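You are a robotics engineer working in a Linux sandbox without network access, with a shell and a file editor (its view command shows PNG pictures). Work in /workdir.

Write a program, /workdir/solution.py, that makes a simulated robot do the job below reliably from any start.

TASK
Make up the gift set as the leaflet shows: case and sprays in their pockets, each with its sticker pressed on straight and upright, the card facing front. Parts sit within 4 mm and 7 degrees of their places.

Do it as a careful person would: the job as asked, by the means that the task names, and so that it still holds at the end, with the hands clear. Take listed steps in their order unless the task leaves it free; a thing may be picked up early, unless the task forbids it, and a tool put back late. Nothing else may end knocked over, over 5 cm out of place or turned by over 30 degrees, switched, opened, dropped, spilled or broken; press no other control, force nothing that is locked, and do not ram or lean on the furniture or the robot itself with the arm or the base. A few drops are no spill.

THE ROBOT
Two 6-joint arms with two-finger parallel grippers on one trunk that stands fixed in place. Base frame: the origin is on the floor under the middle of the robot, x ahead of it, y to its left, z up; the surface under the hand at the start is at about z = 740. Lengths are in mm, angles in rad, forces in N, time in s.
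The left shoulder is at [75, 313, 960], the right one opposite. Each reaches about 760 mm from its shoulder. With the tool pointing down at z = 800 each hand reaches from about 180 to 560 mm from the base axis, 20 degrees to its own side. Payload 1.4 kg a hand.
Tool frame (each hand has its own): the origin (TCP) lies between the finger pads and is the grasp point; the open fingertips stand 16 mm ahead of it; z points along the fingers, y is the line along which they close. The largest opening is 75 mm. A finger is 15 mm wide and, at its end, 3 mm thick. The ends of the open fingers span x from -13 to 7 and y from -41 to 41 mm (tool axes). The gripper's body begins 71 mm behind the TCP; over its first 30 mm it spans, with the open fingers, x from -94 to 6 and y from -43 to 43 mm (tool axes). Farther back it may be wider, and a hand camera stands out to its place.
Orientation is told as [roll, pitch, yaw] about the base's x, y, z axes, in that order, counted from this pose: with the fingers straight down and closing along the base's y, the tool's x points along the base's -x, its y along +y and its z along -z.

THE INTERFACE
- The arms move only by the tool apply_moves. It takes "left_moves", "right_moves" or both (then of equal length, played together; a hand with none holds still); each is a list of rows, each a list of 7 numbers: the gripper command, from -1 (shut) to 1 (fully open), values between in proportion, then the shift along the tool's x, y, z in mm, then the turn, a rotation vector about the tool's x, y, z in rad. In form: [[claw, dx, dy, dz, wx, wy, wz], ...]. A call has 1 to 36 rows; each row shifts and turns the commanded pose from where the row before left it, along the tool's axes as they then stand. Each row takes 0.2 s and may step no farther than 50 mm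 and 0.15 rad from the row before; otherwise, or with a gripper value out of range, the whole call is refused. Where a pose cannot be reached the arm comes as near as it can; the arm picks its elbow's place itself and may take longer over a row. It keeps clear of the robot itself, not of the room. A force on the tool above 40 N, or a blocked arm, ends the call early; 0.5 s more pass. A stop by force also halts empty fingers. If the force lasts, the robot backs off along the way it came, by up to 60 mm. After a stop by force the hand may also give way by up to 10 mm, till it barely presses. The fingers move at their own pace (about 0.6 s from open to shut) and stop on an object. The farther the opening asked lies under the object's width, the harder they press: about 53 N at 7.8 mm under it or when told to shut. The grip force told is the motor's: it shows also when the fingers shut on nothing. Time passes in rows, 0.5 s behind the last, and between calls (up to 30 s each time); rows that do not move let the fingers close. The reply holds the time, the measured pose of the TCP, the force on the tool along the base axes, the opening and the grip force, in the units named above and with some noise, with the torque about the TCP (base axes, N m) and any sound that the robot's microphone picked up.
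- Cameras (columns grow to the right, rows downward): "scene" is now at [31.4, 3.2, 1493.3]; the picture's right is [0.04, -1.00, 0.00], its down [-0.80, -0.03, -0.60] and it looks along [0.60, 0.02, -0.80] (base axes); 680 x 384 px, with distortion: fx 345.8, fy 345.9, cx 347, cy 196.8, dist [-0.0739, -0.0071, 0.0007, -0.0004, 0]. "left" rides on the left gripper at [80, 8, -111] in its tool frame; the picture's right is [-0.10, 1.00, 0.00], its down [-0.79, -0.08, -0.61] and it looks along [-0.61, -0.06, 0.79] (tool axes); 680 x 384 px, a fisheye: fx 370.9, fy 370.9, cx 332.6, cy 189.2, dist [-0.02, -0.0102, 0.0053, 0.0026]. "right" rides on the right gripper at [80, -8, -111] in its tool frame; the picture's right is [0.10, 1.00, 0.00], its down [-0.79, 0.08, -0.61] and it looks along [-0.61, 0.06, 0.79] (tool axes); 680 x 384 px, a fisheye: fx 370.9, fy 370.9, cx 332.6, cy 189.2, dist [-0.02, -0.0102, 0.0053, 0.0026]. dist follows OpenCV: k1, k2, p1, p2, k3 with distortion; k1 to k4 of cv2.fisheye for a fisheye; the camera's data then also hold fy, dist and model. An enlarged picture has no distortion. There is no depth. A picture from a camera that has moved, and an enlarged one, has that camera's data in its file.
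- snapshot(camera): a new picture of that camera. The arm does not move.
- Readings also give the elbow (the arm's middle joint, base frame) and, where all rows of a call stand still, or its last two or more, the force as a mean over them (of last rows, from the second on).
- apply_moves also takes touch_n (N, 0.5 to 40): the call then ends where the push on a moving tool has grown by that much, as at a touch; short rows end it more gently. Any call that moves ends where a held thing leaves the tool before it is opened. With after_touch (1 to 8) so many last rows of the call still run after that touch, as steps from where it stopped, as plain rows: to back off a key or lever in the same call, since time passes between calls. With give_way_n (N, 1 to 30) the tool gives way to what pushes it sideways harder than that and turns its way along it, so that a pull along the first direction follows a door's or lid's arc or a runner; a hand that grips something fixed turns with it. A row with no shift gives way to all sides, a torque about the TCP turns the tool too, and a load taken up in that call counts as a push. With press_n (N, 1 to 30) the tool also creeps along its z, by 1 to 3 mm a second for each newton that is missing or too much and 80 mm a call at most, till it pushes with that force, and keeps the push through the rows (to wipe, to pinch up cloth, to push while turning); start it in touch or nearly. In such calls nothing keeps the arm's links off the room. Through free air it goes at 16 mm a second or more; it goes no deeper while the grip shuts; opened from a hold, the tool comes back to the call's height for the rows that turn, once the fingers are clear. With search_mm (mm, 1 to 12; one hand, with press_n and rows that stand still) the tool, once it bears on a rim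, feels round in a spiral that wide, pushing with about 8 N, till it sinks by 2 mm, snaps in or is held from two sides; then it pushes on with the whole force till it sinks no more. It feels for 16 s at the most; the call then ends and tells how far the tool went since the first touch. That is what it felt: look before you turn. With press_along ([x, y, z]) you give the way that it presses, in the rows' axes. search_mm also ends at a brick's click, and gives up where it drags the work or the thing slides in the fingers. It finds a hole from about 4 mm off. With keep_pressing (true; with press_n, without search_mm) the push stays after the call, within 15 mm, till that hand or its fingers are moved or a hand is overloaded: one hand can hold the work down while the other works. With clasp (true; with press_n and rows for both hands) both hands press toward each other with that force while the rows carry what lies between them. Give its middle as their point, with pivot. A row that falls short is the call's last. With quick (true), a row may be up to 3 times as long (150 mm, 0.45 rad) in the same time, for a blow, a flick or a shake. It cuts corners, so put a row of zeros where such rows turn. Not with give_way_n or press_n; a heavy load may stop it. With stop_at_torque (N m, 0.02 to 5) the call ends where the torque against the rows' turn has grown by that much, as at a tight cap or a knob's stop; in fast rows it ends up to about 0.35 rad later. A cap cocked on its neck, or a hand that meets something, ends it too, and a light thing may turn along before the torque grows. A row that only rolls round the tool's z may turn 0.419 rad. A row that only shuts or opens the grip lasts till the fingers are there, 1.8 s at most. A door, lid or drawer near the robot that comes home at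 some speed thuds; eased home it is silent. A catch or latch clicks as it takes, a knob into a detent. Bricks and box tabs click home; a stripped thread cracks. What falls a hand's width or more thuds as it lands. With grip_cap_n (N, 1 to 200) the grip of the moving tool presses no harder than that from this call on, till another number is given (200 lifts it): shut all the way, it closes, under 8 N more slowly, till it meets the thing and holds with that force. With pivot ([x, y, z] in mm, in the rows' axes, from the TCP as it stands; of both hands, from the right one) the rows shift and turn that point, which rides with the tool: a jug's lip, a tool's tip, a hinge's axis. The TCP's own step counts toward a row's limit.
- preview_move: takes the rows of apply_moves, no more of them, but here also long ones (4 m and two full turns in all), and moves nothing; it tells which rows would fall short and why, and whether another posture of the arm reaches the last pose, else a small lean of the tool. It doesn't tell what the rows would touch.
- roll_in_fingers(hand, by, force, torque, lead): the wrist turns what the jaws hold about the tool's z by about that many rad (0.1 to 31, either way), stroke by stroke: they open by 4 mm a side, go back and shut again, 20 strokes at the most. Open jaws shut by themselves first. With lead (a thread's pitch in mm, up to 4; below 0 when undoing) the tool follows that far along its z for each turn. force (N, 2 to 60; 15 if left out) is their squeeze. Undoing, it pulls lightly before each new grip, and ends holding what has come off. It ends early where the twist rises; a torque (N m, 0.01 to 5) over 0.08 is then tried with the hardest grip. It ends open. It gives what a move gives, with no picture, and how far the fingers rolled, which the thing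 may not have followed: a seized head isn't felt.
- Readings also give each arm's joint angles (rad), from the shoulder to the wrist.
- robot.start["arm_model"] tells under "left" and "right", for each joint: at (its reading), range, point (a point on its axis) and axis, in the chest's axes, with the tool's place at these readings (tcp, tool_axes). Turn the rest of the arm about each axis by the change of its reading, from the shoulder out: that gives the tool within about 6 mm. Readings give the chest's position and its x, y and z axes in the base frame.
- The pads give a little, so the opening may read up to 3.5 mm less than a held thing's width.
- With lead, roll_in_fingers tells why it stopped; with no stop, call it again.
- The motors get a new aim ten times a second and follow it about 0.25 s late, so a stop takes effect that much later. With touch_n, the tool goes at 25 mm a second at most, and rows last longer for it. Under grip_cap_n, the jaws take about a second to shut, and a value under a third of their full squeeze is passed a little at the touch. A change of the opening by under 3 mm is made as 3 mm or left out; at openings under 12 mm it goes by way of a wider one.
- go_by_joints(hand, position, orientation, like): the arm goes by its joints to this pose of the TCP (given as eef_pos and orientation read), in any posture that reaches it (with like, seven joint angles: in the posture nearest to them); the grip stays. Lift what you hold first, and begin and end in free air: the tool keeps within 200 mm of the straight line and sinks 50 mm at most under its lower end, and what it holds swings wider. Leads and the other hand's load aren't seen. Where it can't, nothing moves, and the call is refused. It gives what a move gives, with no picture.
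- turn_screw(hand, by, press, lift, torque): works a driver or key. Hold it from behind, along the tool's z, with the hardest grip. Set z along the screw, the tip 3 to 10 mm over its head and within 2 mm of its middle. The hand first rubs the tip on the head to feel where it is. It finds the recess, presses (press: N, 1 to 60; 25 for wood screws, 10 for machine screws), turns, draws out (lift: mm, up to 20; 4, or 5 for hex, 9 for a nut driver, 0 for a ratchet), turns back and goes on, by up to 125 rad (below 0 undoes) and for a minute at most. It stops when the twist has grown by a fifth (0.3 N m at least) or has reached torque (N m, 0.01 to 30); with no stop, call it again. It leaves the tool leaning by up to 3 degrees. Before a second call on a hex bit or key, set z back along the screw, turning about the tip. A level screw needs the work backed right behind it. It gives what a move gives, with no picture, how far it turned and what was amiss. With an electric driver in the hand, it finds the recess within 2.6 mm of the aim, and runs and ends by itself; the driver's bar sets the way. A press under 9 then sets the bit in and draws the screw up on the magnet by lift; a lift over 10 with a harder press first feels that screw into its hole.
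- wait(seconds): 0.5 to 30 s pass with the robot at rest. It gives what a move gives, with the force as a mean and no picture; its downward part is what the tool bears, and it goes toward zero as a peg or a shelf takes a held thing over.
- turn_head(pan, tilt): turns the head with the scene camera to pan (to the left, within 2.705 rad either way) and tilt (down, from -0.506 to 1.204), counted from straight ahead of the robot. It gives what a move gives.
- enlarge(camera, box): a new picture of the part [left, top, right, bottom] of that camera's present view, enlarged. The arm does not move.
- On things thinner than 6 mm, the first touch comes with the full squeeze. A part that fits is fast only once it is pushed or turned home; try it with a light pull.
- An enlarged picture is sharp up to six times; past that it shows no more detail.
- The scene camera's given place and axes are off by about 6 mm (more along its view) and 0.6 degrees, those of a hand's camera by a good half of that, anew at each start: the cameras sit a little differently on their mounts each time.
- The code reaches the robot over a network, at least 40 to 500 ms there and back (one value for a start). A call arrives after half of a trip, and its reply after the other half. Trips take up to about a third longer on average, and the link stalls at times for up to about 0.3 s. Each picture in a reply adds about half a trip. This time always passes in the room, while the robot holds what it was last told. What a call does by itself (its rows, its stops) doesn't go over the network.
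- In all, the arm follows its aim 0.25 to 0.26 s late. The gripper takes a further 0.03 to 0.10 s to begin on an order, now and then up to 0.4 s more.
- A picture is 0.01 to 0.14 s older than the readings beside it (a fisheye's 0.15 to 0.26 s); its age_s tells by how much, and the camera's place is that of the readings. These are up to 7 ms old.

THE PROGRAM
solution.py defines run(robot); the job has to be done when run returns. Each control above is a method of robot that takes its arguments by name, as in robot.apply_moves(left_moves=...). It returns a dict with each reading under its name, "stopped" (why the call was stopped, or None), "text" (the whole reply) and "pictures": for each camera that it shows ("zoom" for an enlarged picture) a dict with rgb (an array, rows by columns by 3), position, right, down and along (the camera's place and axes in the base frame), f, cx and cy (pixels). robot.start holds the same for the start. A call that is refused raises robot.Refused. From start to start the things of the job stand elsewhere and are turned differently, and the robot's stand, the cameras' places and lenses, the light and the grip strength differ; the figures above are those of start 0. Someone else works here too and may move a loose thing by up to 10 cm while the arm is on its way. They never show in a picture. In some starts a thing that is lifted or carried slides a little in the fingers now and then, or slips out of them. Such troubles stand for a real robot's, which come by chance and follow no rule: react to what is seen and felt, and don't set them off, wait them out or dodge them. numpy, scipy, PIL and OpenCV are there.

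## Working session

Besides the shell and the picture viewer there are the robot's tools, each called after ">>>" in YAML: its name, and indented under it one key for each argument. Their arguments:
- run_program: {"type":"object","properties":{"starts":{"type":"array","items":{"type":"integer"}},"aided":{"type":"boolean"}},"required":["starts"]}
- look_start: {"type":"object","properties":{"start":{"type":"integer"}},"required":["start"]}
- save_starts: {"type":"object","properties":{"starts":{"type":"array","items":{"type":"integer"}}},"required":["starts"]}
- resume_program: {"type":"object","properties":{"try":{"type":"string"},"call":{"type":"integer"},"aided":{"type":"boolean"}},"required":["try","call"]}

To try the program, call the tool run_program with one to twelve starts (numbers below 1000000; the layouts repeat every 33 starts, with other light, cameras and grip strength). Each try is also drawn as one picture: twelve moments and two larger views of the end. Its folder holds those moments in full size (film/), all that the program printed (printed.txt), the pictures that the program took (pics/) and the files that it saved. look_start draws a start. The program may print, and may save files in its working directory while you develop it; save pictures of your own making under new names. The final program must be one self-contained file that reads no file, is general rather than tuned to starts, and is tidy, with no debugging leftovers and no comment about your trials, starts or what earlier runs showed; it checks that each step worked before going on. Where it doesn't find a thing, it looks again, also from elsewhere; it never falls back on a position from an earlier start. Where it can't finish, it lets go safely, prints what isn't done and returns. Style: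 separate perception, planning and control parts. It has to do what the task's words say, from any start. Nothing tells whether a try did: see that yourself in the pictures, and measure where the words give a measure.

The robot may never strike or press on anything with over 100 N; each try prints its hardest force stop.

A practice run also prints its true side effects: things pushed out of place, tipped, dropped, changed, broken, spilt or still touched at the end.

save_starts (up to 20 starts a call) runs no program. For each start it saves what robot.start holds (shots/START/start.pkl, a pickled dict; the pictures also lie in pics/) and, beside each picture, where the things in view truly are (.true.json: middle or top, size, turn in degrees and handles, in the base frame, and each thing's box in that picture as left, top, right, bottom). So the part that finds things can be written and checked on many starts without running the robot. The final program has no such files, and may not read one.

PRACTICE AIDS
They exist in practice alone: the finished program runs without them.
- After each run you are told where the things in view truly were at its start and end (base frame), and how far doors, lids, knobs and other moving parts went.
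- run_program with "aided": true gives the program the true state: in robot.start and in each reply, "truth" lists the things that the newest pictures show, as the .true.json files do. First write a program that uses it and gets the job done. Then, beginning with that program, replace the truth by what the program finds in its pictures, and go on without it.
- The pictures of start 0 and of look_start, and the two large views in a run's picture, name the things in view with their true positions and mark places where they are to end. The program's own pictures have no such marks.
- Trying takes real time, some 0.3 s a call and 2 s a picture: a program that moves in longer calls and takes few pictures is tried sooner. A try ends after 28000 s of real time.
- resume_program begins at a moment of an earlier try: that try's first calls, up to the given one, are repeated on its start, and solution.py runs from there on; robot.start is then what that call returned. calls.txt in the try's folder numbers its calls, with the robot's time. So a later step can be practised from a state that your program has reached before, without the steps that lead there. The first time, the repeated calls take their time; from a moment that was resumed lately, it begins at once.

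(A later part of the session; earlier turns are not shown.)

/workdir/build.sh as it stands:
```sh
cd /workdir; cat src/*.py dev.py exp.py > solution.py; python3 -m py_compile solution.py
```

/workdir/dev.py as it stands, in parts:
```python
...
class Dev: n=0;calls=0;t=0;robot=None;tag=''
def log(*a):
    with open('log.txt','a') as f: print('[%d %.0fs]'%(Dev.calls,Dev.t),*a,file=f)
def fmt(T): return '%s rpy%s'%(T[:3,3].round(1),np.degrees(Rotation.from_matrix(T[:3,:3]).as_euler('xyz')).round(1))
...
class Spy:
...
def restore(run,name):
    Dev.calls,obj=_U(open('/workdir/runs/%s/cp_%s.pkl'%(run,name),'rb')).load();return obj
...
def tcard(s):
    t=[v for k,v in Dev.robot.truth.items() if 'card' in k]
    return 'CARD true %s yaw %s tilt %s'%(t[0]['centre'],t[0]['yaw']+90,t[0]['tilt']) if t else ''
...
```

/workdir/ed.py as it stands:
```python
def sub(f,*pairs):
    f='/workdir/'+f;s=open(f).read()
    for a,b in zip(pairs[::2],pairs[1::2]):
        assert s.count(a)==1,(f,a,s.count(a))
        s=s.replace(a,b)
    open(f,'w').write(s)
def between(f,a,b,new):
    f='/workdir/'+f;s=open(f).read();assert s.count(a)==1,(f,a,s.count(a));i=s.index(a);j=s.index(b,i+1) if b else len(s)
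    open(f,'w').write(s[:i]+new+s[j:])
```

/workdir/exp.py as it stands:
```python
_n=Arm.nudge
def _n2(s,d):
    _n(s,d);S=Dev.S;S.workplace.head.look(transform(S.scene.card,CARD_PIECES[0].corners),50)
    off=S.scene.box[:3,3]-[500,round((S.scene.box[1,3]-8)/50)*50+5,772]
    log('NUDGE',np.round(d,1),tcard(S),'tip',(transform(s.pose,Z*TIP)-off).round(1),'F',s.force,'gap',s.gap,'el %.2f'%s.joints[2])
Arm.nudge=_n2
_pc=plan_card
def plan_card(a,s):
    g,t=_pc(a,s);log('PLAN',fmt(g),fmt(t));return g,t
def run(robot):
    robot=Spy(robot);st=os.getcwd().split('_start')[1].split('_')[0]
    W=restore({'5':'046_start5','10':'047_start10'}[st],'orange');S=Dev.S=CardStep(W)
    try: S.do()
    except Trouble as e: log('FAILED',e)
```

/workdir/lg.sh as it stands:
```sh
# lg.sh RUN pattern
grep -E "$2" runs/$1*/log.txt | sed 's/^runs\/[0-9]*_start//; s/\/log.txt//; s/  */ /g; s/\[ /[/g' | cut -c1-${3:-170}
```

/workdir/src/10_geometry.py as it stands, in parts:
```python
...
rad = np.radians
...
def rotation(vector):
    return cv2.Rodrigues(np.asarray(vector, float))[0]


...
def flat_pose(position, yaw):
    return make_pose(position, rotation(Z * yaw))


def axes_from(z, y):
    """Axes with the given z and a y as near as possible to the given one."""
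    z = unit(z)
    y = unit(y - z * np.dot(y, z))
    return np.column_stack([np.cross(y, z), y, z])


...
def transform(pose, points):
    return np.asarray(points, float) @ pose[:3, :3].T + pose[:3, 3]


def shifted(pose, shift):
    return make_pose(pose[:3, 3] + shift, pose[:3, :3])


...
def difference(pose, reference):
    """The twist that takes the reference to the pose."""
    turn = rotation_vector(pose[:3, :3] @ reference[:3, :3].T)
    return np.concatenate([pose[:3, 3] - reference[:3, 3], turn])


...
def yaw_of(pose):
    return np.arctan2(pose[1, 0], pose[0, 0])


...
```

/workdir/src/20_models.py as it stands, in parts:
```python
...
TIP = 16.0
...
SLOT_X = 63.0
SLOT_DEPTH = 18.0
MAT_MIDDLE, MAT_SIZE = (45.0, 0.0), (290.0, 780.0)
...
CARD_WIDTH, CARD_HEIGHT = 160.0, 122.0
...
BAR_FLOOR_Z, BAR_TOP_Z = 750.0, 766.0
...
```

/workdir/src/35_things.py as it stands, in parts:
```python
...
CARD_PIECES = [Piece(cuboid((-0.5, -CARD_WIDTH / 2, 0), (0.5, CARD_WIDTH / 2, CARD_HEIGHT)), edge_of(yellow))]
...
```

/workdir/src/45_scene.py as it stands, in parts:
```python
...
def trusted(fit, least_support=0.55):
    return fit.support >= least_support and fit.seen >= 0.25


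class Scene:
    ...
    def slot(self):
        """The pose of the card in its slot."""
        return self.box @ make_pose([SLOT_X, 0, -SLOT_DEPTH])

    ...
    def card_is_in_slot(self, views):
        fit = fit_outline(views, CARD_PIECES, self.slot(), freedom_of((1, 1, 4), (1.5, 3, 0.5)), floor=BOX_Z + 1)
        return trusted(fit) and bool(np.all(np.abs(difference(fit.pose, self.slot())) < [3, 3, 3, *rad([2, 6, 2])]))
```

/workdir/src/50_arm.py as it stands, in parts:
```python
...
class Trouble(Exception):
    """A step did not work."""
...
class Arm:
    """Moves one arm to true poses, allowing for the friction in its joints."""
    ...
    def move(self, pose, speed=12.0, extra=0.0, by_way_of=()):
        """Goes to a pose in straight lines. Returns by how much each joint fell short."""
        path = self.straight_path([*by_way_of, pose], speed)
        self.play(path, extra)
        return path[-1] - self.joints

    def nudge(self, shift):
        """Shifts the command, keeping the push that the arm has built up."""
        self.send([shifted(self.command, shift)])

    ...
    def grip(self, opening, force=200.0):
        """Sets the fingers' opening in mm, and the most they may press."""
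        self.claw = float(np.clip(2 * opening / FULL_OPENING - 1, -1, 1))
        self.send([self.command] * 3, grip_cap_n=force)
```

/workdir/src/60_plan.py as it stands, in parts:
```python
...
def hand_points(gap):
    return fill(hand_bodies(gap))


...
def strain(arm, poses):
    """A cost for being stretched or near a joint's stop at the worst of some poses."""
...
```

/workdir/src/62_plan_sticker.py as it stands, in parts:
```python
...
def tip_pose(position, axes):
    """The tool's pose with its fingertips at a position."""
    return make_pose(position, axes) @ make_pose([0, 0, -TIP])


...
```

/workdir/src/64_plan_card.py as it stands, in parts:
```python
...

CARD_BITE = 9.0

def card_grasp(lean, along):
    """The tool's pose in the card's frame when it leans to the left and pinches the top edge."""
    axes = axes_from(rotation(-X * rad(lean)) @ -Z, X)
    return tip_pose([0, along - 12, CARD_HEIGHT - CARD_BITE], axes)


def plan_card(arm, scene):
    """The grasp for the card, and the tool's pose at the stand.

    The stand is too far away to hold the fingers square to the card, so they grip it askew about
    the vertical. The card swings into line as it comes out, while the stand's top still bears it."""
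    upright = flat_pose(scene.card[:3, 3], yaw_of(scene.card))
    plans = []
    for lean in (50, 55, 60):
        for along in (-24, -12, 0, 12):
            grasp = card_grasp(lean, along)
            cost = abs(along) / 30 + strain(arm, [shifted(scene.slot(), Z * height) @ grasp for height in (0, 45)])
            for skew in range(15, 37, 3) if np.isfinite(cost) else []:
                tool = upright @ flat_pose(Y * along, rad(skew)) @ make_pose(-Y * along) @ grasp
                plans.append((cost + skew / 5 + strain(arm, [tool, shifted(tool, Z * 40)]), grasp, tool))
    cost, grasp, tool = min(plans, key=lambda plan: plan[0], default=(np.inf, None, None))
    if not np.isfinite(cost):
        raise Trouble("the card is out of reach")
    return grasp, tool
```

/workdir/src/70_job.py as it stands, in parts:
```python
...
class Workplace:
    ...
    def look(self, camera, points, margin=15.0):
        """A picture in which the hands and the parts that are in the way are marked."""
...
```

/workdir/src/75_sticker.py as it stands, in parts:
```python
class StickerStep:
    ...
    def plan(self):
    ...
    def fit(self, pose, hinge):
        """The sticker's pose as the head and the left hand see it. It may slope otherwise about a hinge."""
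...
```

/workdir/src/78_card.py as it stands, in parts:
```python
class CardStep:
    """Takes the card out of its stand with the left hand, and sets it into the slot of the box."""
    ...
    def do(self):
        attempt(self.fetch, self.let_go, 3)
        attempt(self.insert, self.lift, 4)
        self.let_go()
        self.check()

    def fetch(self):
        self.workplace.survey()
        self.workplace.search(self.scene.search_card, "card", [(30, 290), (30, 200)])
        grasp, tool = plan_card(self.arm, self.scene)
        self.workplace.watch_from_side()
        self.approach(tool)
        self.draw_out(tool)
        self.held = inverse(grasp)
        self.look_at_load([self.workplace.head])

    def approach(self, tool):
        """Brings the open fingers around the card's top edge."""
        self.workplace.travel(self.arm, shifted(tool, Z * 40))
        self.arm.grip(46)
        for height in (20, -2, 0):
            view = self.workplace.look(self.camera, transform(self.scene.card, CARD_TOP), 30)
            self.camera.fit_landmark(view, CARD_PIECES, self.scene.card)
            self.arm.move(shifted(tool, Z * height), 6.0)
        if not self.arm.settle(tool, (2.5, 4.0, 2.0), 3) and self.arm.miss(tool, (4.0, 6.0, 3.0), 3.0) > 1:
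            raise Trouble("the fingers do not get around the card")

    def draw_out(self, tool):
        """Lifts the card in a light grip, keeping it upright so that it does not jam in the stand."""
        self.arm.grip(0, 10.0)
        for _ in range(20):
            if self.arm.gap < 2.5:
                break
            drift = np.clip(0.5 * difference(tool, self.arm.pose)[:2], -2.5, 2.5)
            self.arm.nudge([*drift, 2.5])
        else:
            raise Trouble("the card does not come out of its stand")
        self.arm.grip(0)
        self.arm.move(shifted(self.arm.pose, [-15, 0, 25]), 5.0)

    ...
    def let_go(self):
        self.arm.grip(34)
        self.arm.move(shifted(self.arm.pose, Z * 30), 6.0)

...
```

>>> resume_program:
  try: "046_start5"
  call: 369
  aided: true

```text
start 5: the program ran to its end; ended at 843 s after 78 calls; force stops 0; side effects: none; picture: runs/048_start5/film.png
truly, at the start (base frame, mm): yellow mask case middle [490.0, 142.0, 759.0], turned -88.0 degrees; pink pocket spray middle [503.0, 337.0, 765.0], turned 28.0 degrees; blue pocket spray middle [496.0, 219.0, 765.0], turned -86.0 degrees; navy sticker middle [556.0, -310.0, 814.0], turned -90.0 degrees; green sticker middle [543.0, -370.0, 814.0], turned -90.0 degrees; orange sticker middle [543.0, -250.0, 814.0], turned -90.0 degrees; yellow greeting card middle [628.0, 240.0, 811.0], turned -90.0 degrees; pen pot middle [-15.0, 580.0, 799.0], turned 180.0 degrees; sticker peel block middle [572.0, -310.0, 781.0], turned -90.0 degrees
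truly, at the end (base frame, mm): yellow mask case middle [487.0, -46.0, 774.0], turned -90.0 degrees; pink pocket spray middle [487.0, 29.0, 777.0], turned -90.0 degrees; blue pocket spray middle [487.0, -136.0, 777.0], turned -91.0 degrees; navy sticker middle [487.0, -48.0, 785.0], turned -90.0 degrees; green sticker middle [465.0, 36.0, 794.0], turned -90.0 degrees; orange sticker middle [466.0, -129.0, 794.0], turned -91.0 degrees; yellow greeting card middle [559.0, -46.0, 814.0], turned -90.0 degrees; sticker peel block middle [571.0, -310.0, 781.0], turned -90.0 degrees; gift box middle [500.0, -46.0, 760.0], turned -90.0 degrees; gift set board middle [545.0, -45.0, 753.0], turned -90.0 degrees; pen pot middle [-15.0, 580.0, 799.0], turned 180.0 degrees; gift set leaflet middle [811.0, -62.0, 873.0], turned -89.0 degrees; marker pen middle [-70.0, 710.0, 759.0], turned -172.0 degrees
```

```bash
cd /workdir && sh lg.sh 048 '.' 190
```

```text
[370 0s] fit 1 align_head v [1] sup 0.99 seen 1.00 d [0. -0. -0.] [0. -0. 0.]deg -> [510.9 -38.5 772. ] rpy[0. -0. 0.3]
[372 0s] fit 2 fit_standing_card v [3] sup 0.94 seen 0.61 d [8.6 2. -0.2] [-0.1 -3.7 0.2]deg -> [638.6 248. 749.8] rpy[-0.1 -3.7 0.2]
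[372 0s] PLAN [0. 1.9 121. ] rpy[180. 60. 90.] [637.9 249.7 870.8] rpy[180. 60. 111.2]
[375 758s] fit 3 fit_landmark v [4] sup 0.83 seen 0.89 d [-1.1 -1.1 -1.5] [-0.1 -0. 0.2]deg -> [509.8 -39.6 770.5] rpy[-0.1 -0. 0.4]
[376 758s] fit 4 fit_landmark v [5] sup 0.82 seen 0.81 d [0.2 0.1 -0.2] [0. -0. 0.]deg -> [511.1 -38.4 771.8] rpy[0. -0. 0.3]
[376 758s] > CardStep approach
[380 767s] fit 5 fit_landmark v [6] sup 0.68 seen 0.58 d [-0.2 1.7 -1.5] [0.3 -0.1 0.1]deg -> [638.4 249.7 748.3] rpy[0.2 -3.8 0.2]
[384 770s] fit 6 fit_landmark v [7] sup 0.59 seen 0.59 d [-0.3 1.7 1.1] [0.3 -0. 0.2]deg -> [638.2 249.6 750.9] rpy[0.1 -3.7 0.4]
[387 774s] fit 7 fit_landmark v [8] sup 0.56 seen 0.41 d [-1. 0.5 -0.3] [0.2 0.1 0.1]deg -> [637.6 248.5 749.5] rpy[0.1 -3.6 0.3]
[389 777s] > CardStep draw_out
[392 782s] NUDGE [-0.4 0.3 2.5] CARD true [630.0, 239.0, 811.0] yaw 0.0 tilt 0 tip [632.1 229.5 863.4] F [-3.3 -2. 0.3] gap 11.9 el 0.96
[394 783s] NUDGE [-0. 0.4 2.5] CARD true [630.0, 239.0, 811.0] yaw 0.0 tilt 1 tip [631.6 229.5 863.8] F [-3.3 -1.9 -0.3] gap 11.5 el 0.96
[396 785s] NUDGE [0.2 0.4 2.5] CARD true [628.0, 239.0, 811.0] yaw 0.0 tilt 2 tip [628.5 229.1 863.5] F [-7.5 -1.6 -1.9] gap 11.5 el 0.95
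[398 786s] NUDGE [1.7 0.6 2.5] CARD true [628.0, 239.0, 814.0] yaw 0.0 tilt 2 tip [628.4 229.1 866.1] F [-7.3 -3.6 -1.3] gap 11.5 el 0.93
[400 788s] NUDGE [1.7 0.5 2.5] CARD true [629.0, 239.0, 816.0] yaw 0.0 tilt 1 tip [630. 229.3 869.1] F [-8.2 -1.5 -1.5] gap 10.4 el 0.89
[402 790s] NUDGE [0.8 0.5 2.5] CARD true [629.0, 239.0, 817.0] yaw 0.0 tilt 1 tip [630.2 229.3 869.4] F [-8.7 -2.6 -1.9] gap 10.4 el 0.88
[404 791s] NUDGE [0.7 0.5 2.5] CARD true [629.0, 239.0, 817.0] yaw 0.0 tilt 1 tip [629.5 229.3 869.7] F [-9.6 -3.2 -2.5] gap 10.4 el 0.86
[406 792s] NUDGE [1. 0.4 2.5] CARD true [628.0, 239.0, 817.0] yaw 0.0 tilt 2 tip [628.2 229.2 870. ] F [-9.4 -2.7 -2.5] gap 10.4 el 0.86
[408 794s] NUDGE [1.6 0.5 2.5] CARD true [629.0, 239.0, 818.0] yaw 0.0 tilt 1 tip [629.7 229.4 870.5] F [-9.7 -2.6 -3.1] gap 10.4 el 0.82
[410 795s] NUDGE [0.9 0.4 2.5] CARD true [629.0, 239.0, 818.0] yaw 0.0 tilt 1 tip [629.8 229.4 871.5] F [-2. -1.5 -2.9] gap 10.4 el 0.81
[412 797s] NUDGE [0.8 0.4 2.5] CARD true [629.0, 239.0, 819.0] yaw 0.0 tilt 1 tip [630. 229.4 871.8] F [-15.5 -4.6 -5.1] gap 10.4 el 0.78
[414 798s] NUDGE [0.7 0.4 2.5] CARD true [629.0, 239.0, 821.0] yaw 0.0 tilt 1 tip [630.4 229.5 873.9] F [-9. -3.2 -3.7] gap 10.4 el 0.76
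[416 800s] NUDGE [0.5 0.3 2.5] CARD true [629.0, 239.0, 823.0] yaw 0.0 tilt 1 tip [630.5 229.5 876. ] F [-14.4 -3.8 -6. ] gap 10.4 el 0.75
[418 801s] NUDGE [0.4 0.3 2.5] CARD true [632.0, 240.0, 826.0] yaw 1.0 tilt 2 tip [633.6 230. 878.6] F [-14.6 -3.3 -3.9] gap 10.1 el 0.70
[420 803s] NUDGE [-1.1 0.1 2.5] CARD true [632.0, 240.0, 826.0] yaw 2.0 tilt 2 tip [634.8 231.2 880.9] F [2.6 -0.2 -1.8] gap 9.7 el 0.70
[422 804s] NUDGE [-1.7 -0.5 2.5] CARD true [632.0, 240.0, 827.0] yaw 2.0 tilt 2 tip [635.2 231.6 881.1] F [7.3 2.2 -0.5] gap 9.7 el 0.69
[424 806s] NUDGE [-1.9 -0.7 2.5] CARD true [631.0, 237.0, 828.0] yaw 20.0 tilt 2 tip [633.9 231.6 883.6] F [6.2 1.8 -1.8] gap 8.3 el 0.71
[426 807s] NUDGE [-1.2 -0.7 2.5] CARD true [633.0, 238.0, 835.0] yaw 20.0 tilt 1 tip [635.1 231.4 891.4] F [0.8 -0.6 -0.9] gap 0.7 el 0.71
[428 811s] > CardStep look_at_load
[429 811s] fit 8 look_at_load v [27] sup 0.93 seen 0.89 d [2. -3.8 -4.3] [-0.5 -0.8 0.2]deg -> [622.7 245.4 797.9] rpy[-0.1 1.4 20.7]
[429 811s] look_at_load CARD true [615.0, 238.0, 858.0] yaw 20.0 tilt 2 bel [613.2 239.5 858.9] [-0.1 1.4 20.7] tip in card [0.5 -9.3 117.1]
[429 811s] > CardStep insert
[430 818s] > CardStep look_at_load
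[433 818s] fit 9 look_at_load v [28, 29] sup 0.80 seen 0.72 d [0. -0.9 0.6] [0.1 0.1 -0.3]deg -> [576.7 -39.1 801.4] rpy[0.3 -0.5 0.3]
[433 818s] look_at_load CARD true [565.0, -47.0, 863.0] yaw 0.0 tilt 0 bel [565.3 -45.9 862.4] [0.3 -0.5 0.3] tip in card [0.4 -8.1 116.5]
[434 821s] > CardStep look_at_load
[436 821s] fit 10 look_at_load v [30, 31] sup 0.79 seen 0.75 d [0. 0.8 -1.5] [-0.1 0.1 0. ]deg -> [572.9 -34.9 778.4] rpy[0.5 0.5 0.6]
[436 821s] look_at_load CARD true [563.0, -43.0, 839.0] yaw 1.0 tilt 1 bel [562.5 -41.9 839.4] [0.5 0.5 0.6] tip in card [0.2 -9. 118. ]
[437 824s] > CardStep look_at_load
[439 824s] fit 11 look_at_load v [32, 33] sup 0.79 seen 0.74 d [-0.1 -0.8 0.5] [-0.1 -0. -0. ]deg -> [573.7 -38.7 777.4] rpy[0.2 -0.1 0.3]
[439 824s] look_at_load CARD true [563.0, -47.0, 839.0] yaw 0.0 tilt 1 bel [562.7 -45.4 838.4] [0.2 -0.1 0.3] tip in card [0.4 -8.4 117.5]
[442 831s] > CardStep let_go
[444 834s] > CardStep check
[447 842s] fit 12 card_is_in_slot v [34, 35] sup 0.77 seen 0.56 d [0.7 0.3 -2.7] [-0.1 -4. -0.3]deg -> [574.6 -37.9 751.3] rpy[-0.2 -4. -0. ]
```

```bash
cd /workdir && python3 - <<'E'
from ed import *
sub('src/64_plan_card.py','CARD_BITE = 9.0','CARD_BITE = 17.0','''    return tip_pose([0, along - 12, CARD_HEIGHT - CARD_BITE], axes)
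''','''    overlap = (CARD_BITE + 6) * np.tan(rad(lean))
    return tip_pose([0, along - overlap / 2, CARD_HEIGHT - CARD_BITE], axes)


def clears_card(grasp):
    """Whether the gripper's body and its camera stay off the card."""
    body = transform(grasp, hand_points(0)[hand_points(0)[:, 2] < -60])
    return np.maximum(body[:, 1] - CARD_WIDTH / 2, body[:, 2] - CARD_HEIGHT).min() > 8
''','for lean in (50, 55, 60):','for lean in (45, 50, 55, 60):','if np.isfinite(cost) else []','if np.isfinite(cost) and clears_card(grasp) else []',
'cost = abs(along) / 30 + strain','cost = abs(along) / 30 + lean / 20 + strain')
between('src/78_card.py','        self.arm.grip(0, 10.0)','        self.arm.grip(0)\n','''        self.arm.grip(0, 8.0)
        rise = 2.5
        for _ in range(30):
            gap = self.arm.gap
            if gap < 2.5:
                break
            self.arm.nudge([*np.clip(0.5 * difference(tool, self.arm.pose)[:2], -2.5, 2.5), rise])
            rise = 0.0 if self.arm.gap < gap - 0.8 else 2.5
        else:
            raise Trouble("the card does not come out of its stand")
''')
sub('src/78_card.py','self.arm.grip(46)','self.arm.grip(54)','for height in (20, -2, 0):','for height in (28, -3, 0):','shifted(tool, Z * 40))\n        self.arm.grip','shifted(tool, Z * 48))\n        self.arm.grip','self.arm.pose, Z * 30), 6.0)','self.arm.pose, Z * 35), 6.0)')
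E
sh build.sh
```

```text
(no output)
```

>>> resume_program:
  try: "047_start10"
  call: 379
  aided: true

```text
start 10: the program ran to its end; ended at 792 s after 112 calls; force stops 0; side effects: none; picture: runs/049_start10/film.png
truly, at the start (base frame, mm): yellow mask case middle [490.0, 242.0, 759.0], turned -88.0 degrees; pink pocket spray middle [470.0, 401.0, 765.0], turned 97.0 degrees; blue pocket spray middle [496.0, 319.0, 765.0], turned -86.0 degrees; navy sticker middle [556.0, -210.0, 814.0], turned -90.0 degrees; green sticker middle [543.0, -270.0, 814.0], turned -90.0 degrees; orange sticker middle [543.0, -150.0, 814.0], turned -90.0 degrees; yellow greeting card middle [628.0, 340.0, 811.0], turned -90.0 degrees; pen pot middle [-15.0, 680.0, 799.0], turned 180.0 degrees; sticker peel block middle [572.0, -210.0, 781.0], turned -90.0 degrees
truly, at the end (base frame, mm): yellow mask case middle [489.0, 56.0, 774.0], turned -90.0 degrees; pink pocket spray middle [487.0, 130.0, 777.0], turned -90.0 degrees; blue pocket spray middle [487.0, -34.0, 777.0], turned -90.0 degrees; navy sticker middle [488.0, 55.0, 785.0], turned -90.0 degrees; green sticker middle [466.0, 139.0, 794.0], turned -90.0 degrees; orange sticker middle [466.0, -27.0, 794.0], turned -90.0 degrees; yellow greeting card middle [634.0, 344.0, 818.0], turned -90.0 degrees; sticker peel block middle [570.0, -209.0, 781.0], turned -90.0 degrees; gift box middle [500.0, 55.0, 760.0], turned -90.0 degrees; gift set board middle [545.0, 55.0, 753.0], turned -90.0 degrees; gift set leaflet middle [811.0, 48.0, 873.0], turned -88.0 degrees
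```

```bash
cd /workdir && sh lg.sh 049 'NUDGE|PLAN|CARD|TROUB|TEXT|landm|in_slot' 150 | sed 's/CARD true//; s/\.0,/,/g'
```

```text
[382 0s] PLAN [0. -6.1 113. ] rpy[180. 60. 90.] [648.5 324.7 862.9] rpy[180. 60. 116.4]
[385 693s] fit 3 fit_landmark v [4] sup 0.83 seen 0.81 d [1.7 0.5 -0.6] [0. -0.1 -0.2]deg -> [517.8 47.4 771.4] rpy[0. -0.1 -0.4]
[386 693s] fit 4 fit_landmark v [5] sup 0.83 seen 0.81 d [0.1 0.1 -0.1] [0. -0. -0.1]deg -> [516.2 47. 771.9] rpy[0. -0. -0.3]
[389 700s] fit 5 fit_landmark v [6] sup 0.77 seen 0.65 d [5.7 -2.6 1.5] [0.4 -0.4 -0.3]deg -> [651.5 327.6 751.3] rpy[0.2 -3.9 -0.8]
[391 702s] fit 6 fit_landmark v [7] sup 0.66 seen 0.68 d [0.4 -0. 0.6] [0.2 0. 0.1]deg -> [646.3 330.1 750.4] rpy[-0. -3.5 -0.4]
[394 704s] fit 7 fit_landmark v [8] sup 0.78 seen 0.37 d [-0.8 1.7 1.1] [0.2 -0. 0.5]deg -> [645.1 331.8 750.9] rpy[-0. -3.6 -0.1]
[400 712s] NUDGE [0.6 0.5 2.5]  [628, 340, 811.0] yaw 0.0 tilt 2 tip [636.2 319.2 850.6] F [-7.7 -3.5 0.3] gap 24.5 el 0.88
[402 713s] NUDGE [1.1 0.5 2.5]  [628, 340, 811.0] yaw 0.0 tilt 2 tip [636.3 319.6 852.1] F [4.8 3. 2.1] gap 23.5 el 0.83
[404 714s] NUDGE [1. 0.3 0. ]  [628, 340, 811.0] yaw 0.0 tilt 2 tip [636. 319.5 851. ] F [-3.8 -1.2 1.3] gap 23.5 el 0.84
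[406 716s] NUDGE [1.1 0.4 2.5]  [628, 340, 811.0] yaw 0.0 tilt 2 tip [635.4 319.4 852.3] F [-9.7 -4.8 0.1] gap 23.3 el 0.83
[408 716s] NUDGE [1.4 0.4 2.5]  [629, 340, 811.0] yaw 0.0 tilt 2 tip [637.2 319.9 852.4] F [-11. -5.2 -1.7] gap 23.3 el 0.78
[410 718s] NUDGE [0.5 0.2 2.5]  [629, 340, 812.0] yaw 0.0 tilt 2 tip [637.3 319.9 852.8] F [-10. -4.5 -0.5] gap 23.1 el 0.77
[412 719s] NUDGE [0.5 0.2 2.5]  [629, 340, 813.0] yaw 0.0 tilt 1 tip [638.4 320.2 855.3] F [9.9 4.3 -0.4] gap 23.1 el 0.75
[414 720s] NUDGE [-0.1 0. 2.5]  [629, 340, 813.0] yaw 0.0 tilt 1 tip [638.2 320.1 854.9] F [-1.4 -0.3 -0.3] gap 23.1 el 0.76
[416 721s] NUDGE [-0. 0. 2.5]  [629, 340, 813.0] yaw 0.0 tilt 1 tip [637.9 320. 855.4] F [-4.9 -1.3 -1.5] gap 23.1 el 0.75
[418 722s] NUDGE [0.2 0.1 2.5]  [629, 340, 815.0] yaw 0.0 tilt 2 tip [637.5 320. 858.2] F [1.5 1. -0.9] gap 23.0 el 0.74
[420 723s] NUDGE [0.3 0.1 2.5]  [629, 340, 819.0] yaw 0.0 tilt 2 tip [638.4 320.9 861.4] F [-7.8 -4.5 -1.1] gap 22.8 el 0.73
[422 724s] NUDGE [-0.1 -0.3 2.5]  [630, 340, 820.0] yaw 0.0 tilt 1 tip [638.7 321. 861.9] F [-6.9 -2.9 -1.7] gap 22.8 el 0.72
[424 725s] NUDGE [-0.2 -0.4 2.5]  [630, 340, 820.0] yaw 0.0 tilt 1 tip [639.2 321.1 863.6] F [-3.3 -1.5 -2. ] gap 22.4 el 0.71
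[426 726s] NUDGE [-0.5 -0.4 2.5]  [630, 340, 820.0] yaw 0.0 tilt 1 tip [639.3 321.2 864. ] F [1. 0.2 -1.2] gap 22.4 el 0.71
[428 727s] NUDGE [-0.6 -0.4 2.5]  [629, 340, 820.0] yaw 0.0 tilt 2 tip [639. 321.1 863.9] F [10.3 5.7 -0.6] gap 22.4 el 0.72
[430 728s] NUDGE [-0.4 -0.4 2.5]  [629, 340, 820.0] yaw 0.0 tilt 2 tip [638.8 321.1 863.9] F [6.9 3.6 -2.2] gap 22.4 el 0.72
[432 729s] NUDGE [-0.3 -0.4 2.5]  [629, 340, 820.0] yaw 0.0 tilt 2 tip [638.1 320.9 863.7] F [-6.4 -1. -3.6] gap 22.4 el 0.72
[434 730s] NUDGE [0. -0.3 2.5]  [628, 340, 823.0] yaw 0.0 tilt 2 tip [636.7 320.6 866.1] F [-6.5 -2.1 -2.9] gap 22.3 el 0.71
[435 731s] TEXT ['stopped in row 1 (left hand): the held thing left the tool; the commanded pose is now the measured one']
[435 731s] TROUBLE the left arm was stopped: stopped in row 1 (left hand): the held thing left the tool; the commanded pose is now the measured one
[443 745s] PLAN [0. -6.1 113. ] rpy[180. 60. 90.] [649.2 326. 862.9] rpy[180. 60. 116.7]
[446 756s] fit 10 fit_landmark v [30] sup 0.83 seen 0.81 d [1.4 0.7 0.1] [-0. -0.2 -0.1]deg -> [517.5 47.7 772.1] rpy[-0. -0.2 -0.3]
[447 756s] fit 11 fit_landmark v [31] sup 0.82 seen 0.81 d [-0.1 -0. -0. ] [-0. -0. -0.]deg -> [516. 46.9 772. ] rpy[-0. -0. -0.3]
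[450 763s] fit 12 fit_landmark v [32] sup 0.73 seen 0.66 d [1.9 1.1 3. ] [0.3 0. 0.1]deg -> [648.4 332.5 752.9] rpy[0.2 3.7 -0.2]
[453 765s] fit 13 fit_landmark v [33] sup 0.71 seen 0.69 d [-0.4 0.2 1. ] [0. 0.2 0.2]deg -> [646.1 331.6 750.9] rpy[-0. 3.9 -0.1]
[455 768s] fit 14 fit_landmark v [34] sup 0.87 seen 0.47 d [-0.7 -0.6 -1.3] [-0.1 0.3 -0.1]deg -> [645.8 330.8 748.6] rpy[-0.2 4. -0.5]
[459 773s] NUDGE [0.7 0.1 2.5]  [628, 340, 811.0] yaw 0.0 tilt 2 tip [636.1 321. 853.3] F [-13.8 -5.3 -0.7] gap 22.6 el 0.85
[461 774s] NUDGE [1.5 0.3 2.5]  [629, 340, 811.0] yaw 0.0 tilt 2 tip [636.7 321.5 853.4] F [-10.7 -3.5 -1.1] gap 22.4 el 0.82
[463 775s] NUDGE [1.2 0.1 2.5]  [628, 340, 811.0] yaw 0.0 tilt 2 tip [636.3 321.5 853.7] F [-9.4 -3.5 -0.3] gap 22.4 el 0.81
[465 776s] NUDGE [1.4 0.1 2.5]  [629, 340, 811.0] yaw 0.0 tilt 1 tip [637.3 321.7 854.2] F [-11.5 -3.9 -1.7] gap 22.4 el 0.77
[467 777s] NUDGE [0.9 -0. 2.5]  [629, 340, 812.0] yaw 0.0 tilt 1 tip [637.4 321.6 854.6] F [-7.4 -2.2 -2.3] gap 22.3 el 0.75
[469 778s] NUDGE [0.8 0.1 2.5]  [629, 340, 812.0] yaw 0.0 tilt 2 tip [636.8 321.6 854.8] F [-8.3 -3.2 -1.4] gap 22.1 el 0.75
[471 779s] NUDGE [1. 0. 2.5]  [630, 340, 813.0] yaw 0.0 tilt 1 tip [638.7 321.9 856.2] F [-9.8 -3.6 -2.8] gap 22.1 el 0.71
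[473 780s] NUDGE [0.1 -0.1 2.5]  [629, 340, 813.0] yaw 0.0 tilt 1 tip [638.6 321.8 856.6] F [-7.4 -3.7 -2.4] gap 22.1 el 0.71
[475 781s] NUDGE [0.2 -0.1 2.5]  [630, 340, 817.0] yaw 0.0 tilt 1 tip [639.1 322.4 860.2] F [-0.4 -0.3 -2.1] gap 21.8 el 0.69
[477 783s] NUDGE [-0.1 -0.3 2.5]  [630, 340, 817.0] yaw 0.0 tilt 1 tip [639.6 322.5 860.8] F [0.5 0.6 -1.2] gap 21.8 el 0.69
[479 784s] NUDGE [-0.3 -0.4 2.5]  [630, 340, 817.0] yaw 0.0 tilt 1 tip [639.6 322.6 861.6] F [-7.5 -3.4 -3.2] gap 21.8 el 0.68
[481 785s] NUDGE [-0.4 -0.4 2.5]  [630, 340, 818.0] yaw 0.0 tilt 1 tip [639.6 322.3 861.6] F [-4.1 -0.6 -2.7] gap 21.8 el 0.69
[483 786s] NUDGE [-0.4 -0.3 2.5]  [630, 340, 819.0] yaw 0.0 tilt 1 tip [639.4 322.2 863.1] F [0.8 1.5 -3.2] gap 21.6 el 0.68
[485 787s] NUDGE [-0.3 -0.2 2.5]  [630, 340, 821.0] yaw 0.0 tilt 1 tip [638.7 321.8 865.4] F [-4.4 -1.5 -3.6] gap 21.4 el 0.69
[487 788s] NUDGE [0.1 -0. 2.5]  [630, 340, 821.0] yaw 0.0 tilt 1 tip [638.4 321.8 865.4] F [-3.3 -1.1 -2.3] gap 21.4 el 0.68
[489 789s] NUDGE [0.2 -0. 2.5]  [629, 340, 824.0] yaw 0.0 tilt 1 tip [638.3 321.8 869.1] F [-4. -1.5 -2.4] gap 21.4 el 0.67
[490 790s] TEXT ['stopped in row 1 (left hand): the held thing left the tool; the commanded pose is now the measured one']
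[490 790s] TROUBLE the left arm was stopped: stopped in row 1 (left hand): the held thing left the tool; the commanded pose is now the measured one
[491 792s] TROUBLE a pose is out of reach
```

```bash
cd /workdir && python3 - <<'E'
from ed import *
between('src/64_plan_card.py','CARD_BITE =','def clears_card','''CARD_OVERLAP = 25.0


def card_grasp(lean, along):
    """The tool's pose in the card's frame when it leans to the left and pinches a stretch of the top edge."""
    bite = CARD_OVERLAP / np.tan(rad(lean)) - 6.5
    return tip_pose([0, along + 1.5 - CARD_OVERLAP / 2, CARD_HEIGHT - bite], axes_from(rotation(-X * rad(lean)) @ -Z, X))


''')
sub('src/64_plan_card.py','lean / 20 +','lean / 5 +','for lean in (45, 50, 55, 60):','for lean in (48, 51, 54, 57, 60):','skew / 5','skew / 8')
between('src/78_card.py','        self.arm.grip(0, 8.0)','        self.arm.grip(0)\n','''        self.arm.grip(0, 12.0)
        swinging = False
        for _ in range(36):
            gap = self.arm.gap
            if gap < 2.5:
                break
            try:
                self.arm.nudge([0, 0, 0] if swinging else [*np.clip(0.5 * difference(tool, self.arm.pose)[:2], -2.5, 2.5), 2.5])
                swinging = self.arm.gap < gap - 1.0
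            except Trouble:
                swinging = True
        else:
            raise Trouble("the card does not come out of its stand")
''')
sub('src/78_card.py','self.arm.grip(54)','self.arm.grip(48)','for height in (28, -3, 0):','for height in (24, -3, 0):','shifted(tool, Z * 48)','shifted(tool, Z * 42)')
E
sh build.sh
```

```text
(no output)
```

>>> resume_program:
  try: "047_start10"
  call: 379
  aided: true

```text
start 10: the program ran to its end; ended at 759 s after 62 calls; force stops 0; side effects: none; picture: runs/050_start10/film.png
truly, at the start (base frame, mm): yellow mask case middle [490.0, 242.0, 759.0], turned -88.0 degrees; pink pocket spray middle [470.0, 401.0, 765.0], turned 97.0 degrees; blue pocket spray middle [496.0, 319.0, 765.0], turned -86.0 degrees; navy sticker middle [556.0, -210.0, 814.0], turned -90.0 degrees; green sticker middle [543.0, -270.0, 814.0], turned -90.0 degrees; orange sticker middle [543.0, -150.0, 814.0], turned -90.0 degrees; yellow greeting card middle [628.0, 340.0, 811.0], turned -90.0 degrees; pen pot middle [-15.0, 680.0, 799.0], turned 180.0 degrees; sticker peel block middle [572.0, -210.0, 781.0], turned -90.0 degrees
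truly, at the end (base frame, mm): yellow mask case middle [489.0, 56.0, 774.0], turned -90.0 degrees; pink pocket spray middle [487.0, 130.0, 777.0], turned -90.0 degrees; blue pocket spray middle [487.0, -34.0, 777.0], turned -90.0 degrees; navy sticker middle [488.0, 55.0, 785.0], turned -90.0 degrees; green sticker middle [466.0, 139.0, 794.0], turned -90.0 degrees; orange sticker middle [466.0, -27.0, 794.0], turned -90.0 degrees; yellow greeting card middle [563.0, 56.0, 814.0], turned -90.0 degrees; sticker peel block middle [570.0, -209.0, 781.0], turned -90.0 degrees; gift box middle [500.0, 55.0, 760.0], turned -90.0 degrees; gift set board middle [545.0, 55.0, 753.0], turned -90.0 degrees; pen pot middle [-15.0, 680.0, 799.0], turned 180.0 degrees; gift set leaflet middle [811.0, 48.0, 873.0], turned -88.0 degrees
```

```bash
cd /workdir && sh lg.sh 050 'NUDGE|PLAN|CARD|TROUB|TEXT|in_slot' 150 | sed 's/CARD true//; s/\.0,/,/g'
```

```text
[382 0s] PLAN [0. 0.9 116.7] rpy[180. 48. 90.] [645.7 330.8 866.6] rpy[180. 48. 122.5]
[398 713s] NUDGE [0.6 0.4 2.5]  [628, 340, 811.0] yaw 0.0 tilt 3 tip [631.6 327.8 855.2] F [-7. -1.1 -2.5] gap 20.7 el 0.88
[400 714s] NUDGE [2.1 0.5 2.5]  [627, 339, 814.0] yaw 0.0 tilt 4 tip [629.6 328. 858.7] F [-9. -2.1 -2.1] gap 19.6 el 0.83
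[402 715s] NUDGE [0 0 0]  [627, 339, 814.0] yaw 0.0 tilt 4 tip [629.7 328. 858.8] F [-8. -1.7 -2. ] gap 19.6 el 0.83
[404 716s] NUDGE [2.5 0.4 2.5]  [627, 339, 814.0] yaw 0.0 tilt 3 tip [630.9 328.3 859.1] F [-11. -2.2 -3. ] gap 19.6 el 0.80
[406 717s] NUDGE [2.3 0.3 2.5]  [628, 339, 815.0] yaw 0.0 tilt 3 tip [632.3 328.6 860.1] F [-13.6 -4.4 -4.7] gap 19.6 el 0.76
[408 718s] NUDGE [1.6 0.1 2.5]  [628, 339, 816.0] yaw 0.0 tilt 2 tip [633.7 328.9 862.6] F [-1.3 0.1 -1.9] gap 19.6 el 0.71
[410 719s] NUDGE [0.8 -0. 2.5]  [628, 339, 819.0] yaw 0.0 tilt 2 tip [634.1 328.9 865.2] F [-9.6 -3.3 -3. ] gap 19.6 el 0.68
[412 720s] NUDGE [0.6 -0. 2.5]  [629, 339, 822.0] yaw 0.0 tilt 2 tip [634.7 328.9 867.5] F [-13.9 -3.8 -4.5] gap 19.6 el 0.67
[414 722s] NUDGE [0.3 -0.1 2.5]  [629, 339, 825.0] yaw 0.0 tilt 2 tip [635. 329. 870.6] F [-9.1 -2.7 -3.4] gap 19.6 el 0.65
[415 724s] TEXT ['stopped in row 1 (left hand): the held thing left the tool; the commanded pose is now the measured one']
[415 724s] TROUBLE the left arm was stopped: stopped in row 1 (left hand): the held thing left the tool; the commanded pose is now the measured one
[418 728s] look_at_load  [622, 344, 849.0] yaw 33.0 tilt 1 bel [622.9 343.4 848.9] [0.6 -0.5 32.6] tip in card [2.1 -15. 117. ]
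[423 735s] look_at_load  [559, 54, 863.0] yaw 0.0 tilt 1 bel [560. 53.6 861.3] [0.1 0. -1.1] tip in card [4. -15.4 116.7]
[426 737s] look_at_load  [564, 58, 843.0] yaw 1.0 tilt 1 bel [564.5 57.7 841. ] [0.6 0.6 0.1] tip in card [0.9 -16.1 117.7]
[429 740s] look_at_load  [562, 55, 838.0] yaw 0.0 tilt 1 bel [562.2 54.1 835.5] [0.4 0.2 -0.7] tip in card [1. -14.3 117.6]
[441 758s] fit 13 card_is_in_slot v [25, 26] sup 0.76 seen 0.55 d [1.1 0.5 -3.9] [-0.2 -0. 0. ]deg -> [580.2 47.1 750.1] rpy[-0.2 -0. -0.2]
[441 758s] TROUBLE the card does not sit in its slot
```

```bash
cd /workdir && python3 - <<'E'
from ed import *
sub('src/20_models.py','SLOT_DEPTH = 18.0','SLOT_DEPTH = 19.0')
between('src/64_plan_card.py','CARD_OVERLAP =',None,'''FIRST_BITE, FULL_BITE = 15.0, 22.0


def card_grasp(lean, along, bite):
    """The tool's pose in the card's frame when it leans to the left and pinches the top edge."""
    overlap = (FIRST_BITE + 5) * np.tan(rad(lean))
    return tip_pose([0, along - overlap / 2, CARD_HEIGHT - bite], axes_from(rotation(-X * rad(lean)) @ -Z, X))


def clears_card(grasp):
    """Whether the gripper's body and its camera stay off the card."""
    body = transform(grasp, hand_points(0)[hand_points(0)[:, 2] < -60])
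    return np.maximum(body[:, 1] - CARD_WIDTH / 2, body[:, 2] - CARD_HEIGHT).min() > 8


def plan_card(arm, scene):
    """The grasp in which to carry the card, and the tool's pose for the first bite at the stand.

    The stand is too far away to hold the fingers square to the card, so they take it askew about
    the vertical. The card swings into line as it comes out, and then rests on top of the stand."""
    upright = flat_pose(scene.card[:3, 3], yaw_of(scene.card))
    plans = []
    for lean in (48, 51, 54, 57, 60):
        for along in (-24, -12, 0, 12, 24):
            grasp = card_grasp(lean, along, FULL_BITE)
            cost = abs(along) / 30 + lean / 5 + strain(arm, [shifted(scene.slot(), Z * height) @ grasp for height in (0, 45)])
            for skew in range(15, 37, 3) if np.isfinite(cost) and clears_card(grasp) else []:
                tool = upright @ flat_pose(Y * along, rad(skew)) @ card_grasp(lean, 0, FIRST_BITE)
                plans.append((cost + skew / 6 + strain(arm, [tool, shifted(tool, Z * 42)]), grasp, tool))
    cost, grasp, tool = min(plans, key=lambda plan: plan[0], default=(np.inf, None, None))
    if not np.isfinite(cost):
        raise Trouble("the card is out of reach")
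    return grasp, tool
''')
sub('src/78_card.py','''        self.arm.grip(0)
        self.arm.move(shifted(self.arm.pose, [-15, 0, 25]), 5.0)
''','''
    def take_up(self, tool):
        """Stands the card on top of its stand, takes a deeper bite and lifts it."""
        standing = shifted(tool, Z * (BAR_TOP_Z - BAR_FLOOR_Z))
        self.arm.move(standing, 3.0)
        self.arm.grip(6)
        self.arm.move(shifted(standing, Z * (FIRST_BITE - FULL_BITE)), 3.0)
        self.arm.grip(0)
        self.arm.move(shifted(standing, [-15, 0, 20]), 5.0)
''','''        self.draw_out(tool)
''','''        self.draw_out(tool)
        self.take_up(tool)
''')
sub('src/45_scene.py','''        return trusted(fit) and bool(np.all(np.abs(difference(fit.pose, self.slot())) < [3, 3, 3, *rad([2, 6, 2])]))''',
'''        off = difference(fit.pose, self.slot())
        return trusted(fit) and off[2] < 3.5 and bool(np.all(np.abs(off) < [4, 4, 6, *rad([3, 7, 3])]))''')
open('/workdir/exp.py','w').write('''_s=Arm.send
def _s2(s,c,**o):
    try: _s(s,c,**o)
    finally:
        S=Dev.S;names=[sys._getframe(k).f_code.co_name for k in range(1,6)]
        if 'take_up' in names or 'draw_out' in names:
            S.workplace.head.look(transform(S.scene.card,CARD_PIECES[0].corners),50)
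            off=S.scene.box[:3,3]-[500,round((S.scene.box[1,3]-8)/50)*50+5,772]
            log('NUDGE',names[0],tcard(S),'tip',(transform(s.pose,Z*TIP)-off).round(1),'Fz',s.force[2],'gap',s.gap,'el %.2f'%s.joints[2])
Arm.send=_s2
_pc=plan_card
def plan_card(a,s):
    g,t=_pc(a,s);log('PLAN',fmt(g),fmt(t));return g,t
def run(robot):
    robot=Spy(robot);st=os.getcwd().split('_start')[1].split('_')[0]
    W=restore({'5':'046_start5','10':'047_start10'}[st],'orange');S=Dev.S=CardStep(W)
    try: S.do()
    except Trouble as e: log('FAILED',e)
''')
E
sh build.sh
```

```text
(no output)
```

>>> resume_program:
  try: "047_start10"
  call: 379
  aided: true

```text
start 10: the program ran to its end; ended at 762 s after 69 calls; force stops 0; side effects: none; picture: runs/051_start10/film.png
truly, at the start (base frame, mm): yellow mask case middle [490.0, 242.0, 759.0], turned -88.0 degrees; pink pocket spray middle [470.0, 401.0, 765.0], turned 97.0 degrees; blue pocket spray middle [496.0, 319.0, 765.0], turned -86.0 degrees; navy sticker middle [556.0, -210.0, 814.0], turned -90.0 degrees; green sticker middle [543.0, -270.0, 814.0], turned -90.0 degrees; orange sticker middle [543.0, -150.0, 814.0], turned -90.0 degrees; yellow greeting card middle [628.0, 340.0, 811.0], turned -90.0 degrees; pen pot middle [-15.0, 680.0, 799.0], turned 180.0 degrees; sticker peel block middle [572.0, -210.0, 781.0], turned -90.0 degrees
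truly, at the end (base frame, mm): yellow mask case middle [489.0, 56.0, 774.0], turned -90.0 degrees; pink pocket spray middle [487.0, 130.0, 777.0], turned -90.0 degrees; blue pocket spray middle [487.0, -34.0, 777.0], turned -90.0 degrees; navy sticker middle [488.0, 55.0, 785.0], turned -90.0 degrees; green sticker middle [466.0, 139.0, 794.0], turned -90.0 degrees; orange sticker middle [466.0, -27.0, 794.0], turned -90.0 degrees; yellow greeting card middle [563.0, 56.0, 814.0], turned -90.0 degrees; sticker peel block middle [570.0, -209.0, 781.0], turned -90.0 degrees; gift box middle [500.0, 55.0, 760.0], turned -90.0 degrees; gift set board middle [545.0, 55.0, 753.0], turned -90.0 degrees; pen pot middle [-15.0, 680.0, 799.0], turned 180.0 degrees; gift set leaflet middle [811.0, 48.0, 873.0], turned -88.0 degrees
```

>>> resume_program:
  try: "046_start5"
  call: 369
  aided: true

```text
start 5: the program ran to its end; ended at 847 s after 82 calls; force stops 0; side effects: none; picture: runs/052_start5/film.png
truly, at the start (base frame, mm): yellow mask case middle [490.0, 142.0, 759.0], turned -88.0 degrees; pink pocket spray middle [503.0, 337.0, 765.0], turned 28.0 degrees; blue pocket spray middle [496.0, 219.0, 765.0], turned -86.0 degrees; navy sticker middle [556.0, -310.0, 814.0], turned -90.0 degrees; green sticker middle [543.0, -370.0, 814.0], turned -90.0 degrees; orange sticker middle [543.0, -250.0, 814.0], turned -90.0 degrees; yellow greeting card middle [628.0, 240.0, 811.0], turned -90.0 degrees; pen pot middle [-15.0, 580.0, 799.0], turned 180.0 degrees; sticker peel block middle [572.0, -310.0, 781.0], turned -90.0 degrees
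truly, at the end (base frame, mm): yellow mask case middle [487.0, -47.0, 774.0], turned -90.0 degrees; pink pocket spray middle [487.0, 29.0, 777.0], turned -90.0 degrees; blue pocket spray middle [487.0, -136.0, 777.0], turned -91.0 degrees; navy sticker middle [487.0, -48.0, 785.0], turned -90.0 degrees; green sticker middle [465.0, 36.0, 794.0], turned -90.0 degrees; orange sticker middle [466.0, -129.0, 794.0], turned -91.0 degrees; yellow greeting card middle [559.0, -46.0, 814.0], turned -90.0 degrees; sticker peel block middle [571.0, -310.0, 781.0], turned -90.0 degrees; gift box middle [500.0, -46.0, 760.0], turned -90.0 degrees; gift set board middle [545.0, -45.0, 753.0], turned -90.0 degrees; pen pot middle [-15.0, 580.0, 799.0], turned 180.0 degrees; gift set leaflet middle [811.0, -62.0, 873.0], turned -89.0 degrees; marker pen middle [-70.0, 710.0, 759.0], turned -172.0 degrees
```

```bash
cd /workdir && for r in 051 052; do sh lg.sh $r 'PLAN' 150;  sh lg.sh $r 'NUDGE|CARD|TROUB|in_slot' 150 | sed 's/CARD true//; s/\.0,/,/g; s/NUDGE//' | tail -17; done
```

```text
[382 0s] PLAN [0. 0.8 110.7] rpy[180. 48. 90.] [645.8 330.7 867.6] rpy[180. 48. 122.5]
[407 718s]  nudge  [629, 339, 818.0] yaw 0.0 tilt 2 tip [633.1 327.5 864. ] Fz -3.8 gap 18.9 el 0.77
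[409 719s]  nudge  [629, 339, 820.0] yaw 0.0 tilt 1 tip [634.2 327.8 866.2] Fz -3.9 gap 18.9 el 0.75
[411 720s]  nudge  [629, 339, 822.0] yaw 0.0 tilt 1 tip [634.5 327.7 868.4] Fz -2.8 gap 18.9 el 0.72
[413 721s]  nudge  [630, 339, 825.0] yaw 0.0 tilt 1 tip [635.4 327.9 871.6] Fz -4.2 gap 18.9 el 0.69
[414 722s] TROUBLE the left arm was stopped: stopped in row 1 (left hand): the held thing left the tool; the commanded pose is now the measured one
[415 722s]  nudge  [628, 337, 827.0] yaw 32.0 tilt 9 tip [646.6 330.4 884.3] Fz -0.4 gap 7.1 el 0.64
[417 723s]  nudge  [626, 336, 827.0] yaw 32.0 tilt 2 tip [639. 325.2 885.9] Fz 3.6 gap 0.2 el 0.66
[419 726s]  play  [625, 335, 827.0] yaw 33.0 tilt 1 tip [634.9 324. 885.2] Fz 3.7 gap 0.0 el 0.82
[421 727s]  grip  [626, 336, 827.0] yaw 33.0 tilt 2 tip [632.9 326.6 880. ] Fz 0.0 gap 6.1 el 0.83
[423 729s]  play  [623, 334, 827.0] yaw 33.0 tilt 1 tip [629.5 326.8 861.3] Fz 0.4 gap 6.1 el 0.86
[425 731s]  grip  [625, 336, 827.0] yaw 33.0 tilt 1 tip [632. 327.6 860.9] Fz 0.7 gap 0.3 el 0.86
[427 734s]  play  [606, 334, 849.0] yaw 33.0 tilt 2 tip [613.9 326.7 883.3] Fz -1.1 gap 0.3 el 0.91
[428 734s] look_at_load  [606, 334, 850.0] yaw 33.0 tilt 2 bel [606.9 333.7 848.9] [0.5 1.9 32.4] tip in card [1.1 -9.3 95.6]
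[432 740s] look_at_load  [561, 54, 861.0] yaw 0.0 tilt 1 bel [561.3 53.1 859.8] [0.3 0. -0.9] tip in card [1.1 -9.4 95.3]
[435 742s] look_at_load  [562, 57, 845.0] yaw 1.0 tilt 1 bel [562.7 56.7 843.6] [0.2 0.5 0. ] tip in card [0.4 -10.4 96.1]
[438 744s] look_at_load  [562, 54, 839.0] yaw 0.0 tilt 0 bel [561.9 53.7 837.4] [0.2 -0. -0.5] tip in card [0.9 -9.4 95.6]
[448 762s] fit 12 card_is_in_slot v [32, 33] sup 0.81 seen 0.55 d [0.8 0.3 -2.5] [-0.2 -0. 0.1]deg -> [579.9 47. 750.5] rpy[-0.2 -0. -0.1]
[372 0s] PLAN [0. -3.5 108. ] rpy[180. 60. 90.] [639.8 244.8 864.8] rpy[-180. 60. 111.2]
[410 793s]  nudge  [629, 240, 817.0] yaw 0.0 tilt 1 tip [631.5 224.4 859.2] Fz -3.2 gap 14.0 el 0.72
[412 794s]  nudge  [629, 240, 817.0] yaw 0.0 tilt 1 tip [631.9 224.4 860.1] Fz -2.5 gap 14.0 el 0.70
[414 796s]  nudge  [630, 240, 819.0] yaw 0.0 tilt 1 tip [633. 224.5 862.2] Fz -4.0 gap 14.0 el 0.67
[416 797s]  nudge  [630, 241, 821.0] yaw 0.0 tilt 1 tip [632.9 224.8 864.3] Fz -3.2 gap 14.0 el 0.66
[418 798s]  nudge  [629, 241, 823.0] yaw 0.0 tilt 1 tip [632.9 224.8 866.8] Fz -2.5 gap 14.0 el 0.64
[419 801s] TROUBLE the left arm was stopped: stopped in row 1 (left hand): the held thing left the tool; the commanded pose is now the measured one
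[420 801s]  nudge  [638, 242, 830.0] yaw 20.0 tilt 2 tip [643.9 227.1 876.9] Fz 0.6 gap 0.4 el 0.62
[422 805s]  play  [633, 242, 828.0] yaw 21.0 tilt 1 tip [636.6 226.7 876.1] Fz 0.1 gap 0.4 el 0.91
[424 807s]  grip  [632, 240, 827.0] yaw 21.0 tilt 2 tip [634.5 226.6 873.1] Fz -0.3 gap 5.0 el 0.92
[426 809s]  play  [632, 240, 827.0] yaw 21.0 tilt 2 tip [634.7 226.3 866.2] Fz 1.5 gap 5.0 el 0.94
[428 811s]  grip  [631, 240, 827.0] yaw 21.0 tilt 0 tip [633.8 226.1 864.8] Fz 0.4 gap 0.4 el 0.93
[430 813s]  play  [612, 242, 849.0] yaw 21.0 tilt 1 tip [616.3 227.9 888.4] Fz -0.4 gap 0.4 el 1.02
[431 813s] look_at_load  [612, 242, 849.0] yaw 21.0 tilt 1 bel [610.2 243.8 849.5] [0.3 0.4 21.4] tip in card [-0.4 -16.9 99.9]
[435 821s] look_at_load  [564, -47, 862.0] yaw 0.0 tilt 0 bel [563.8 -46. 861.9] [0.2 -0.7 -0. ] tip in card [0.7 -16.6 99.9]
[438 824s] look_at_load  [563, -43, 843.0] yaw 0.0 tilt 1 bel [562.8 -41.7 843.4] [0.2 0.5 0.5] tip in card [0.3 -17.4 100.5]
[441 827s] look_at_load  [561, -48, 835.0] yaw 0.0 tilt 1 bel [561.1 -46.2 834.8] [0. 0.2 0.1] tip in card [0.8 -16.7 100.6]
[451 846s] fit 12 card_is_in_slot v [37, 38] sup 0.75 seen 0.56 d [0.8 0.1 -1.6] [-0.1 -4.5 -0.3]deg -> [574.7 -38.1 751.4] rpy[-0.1 -4.5 -0. ]
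```

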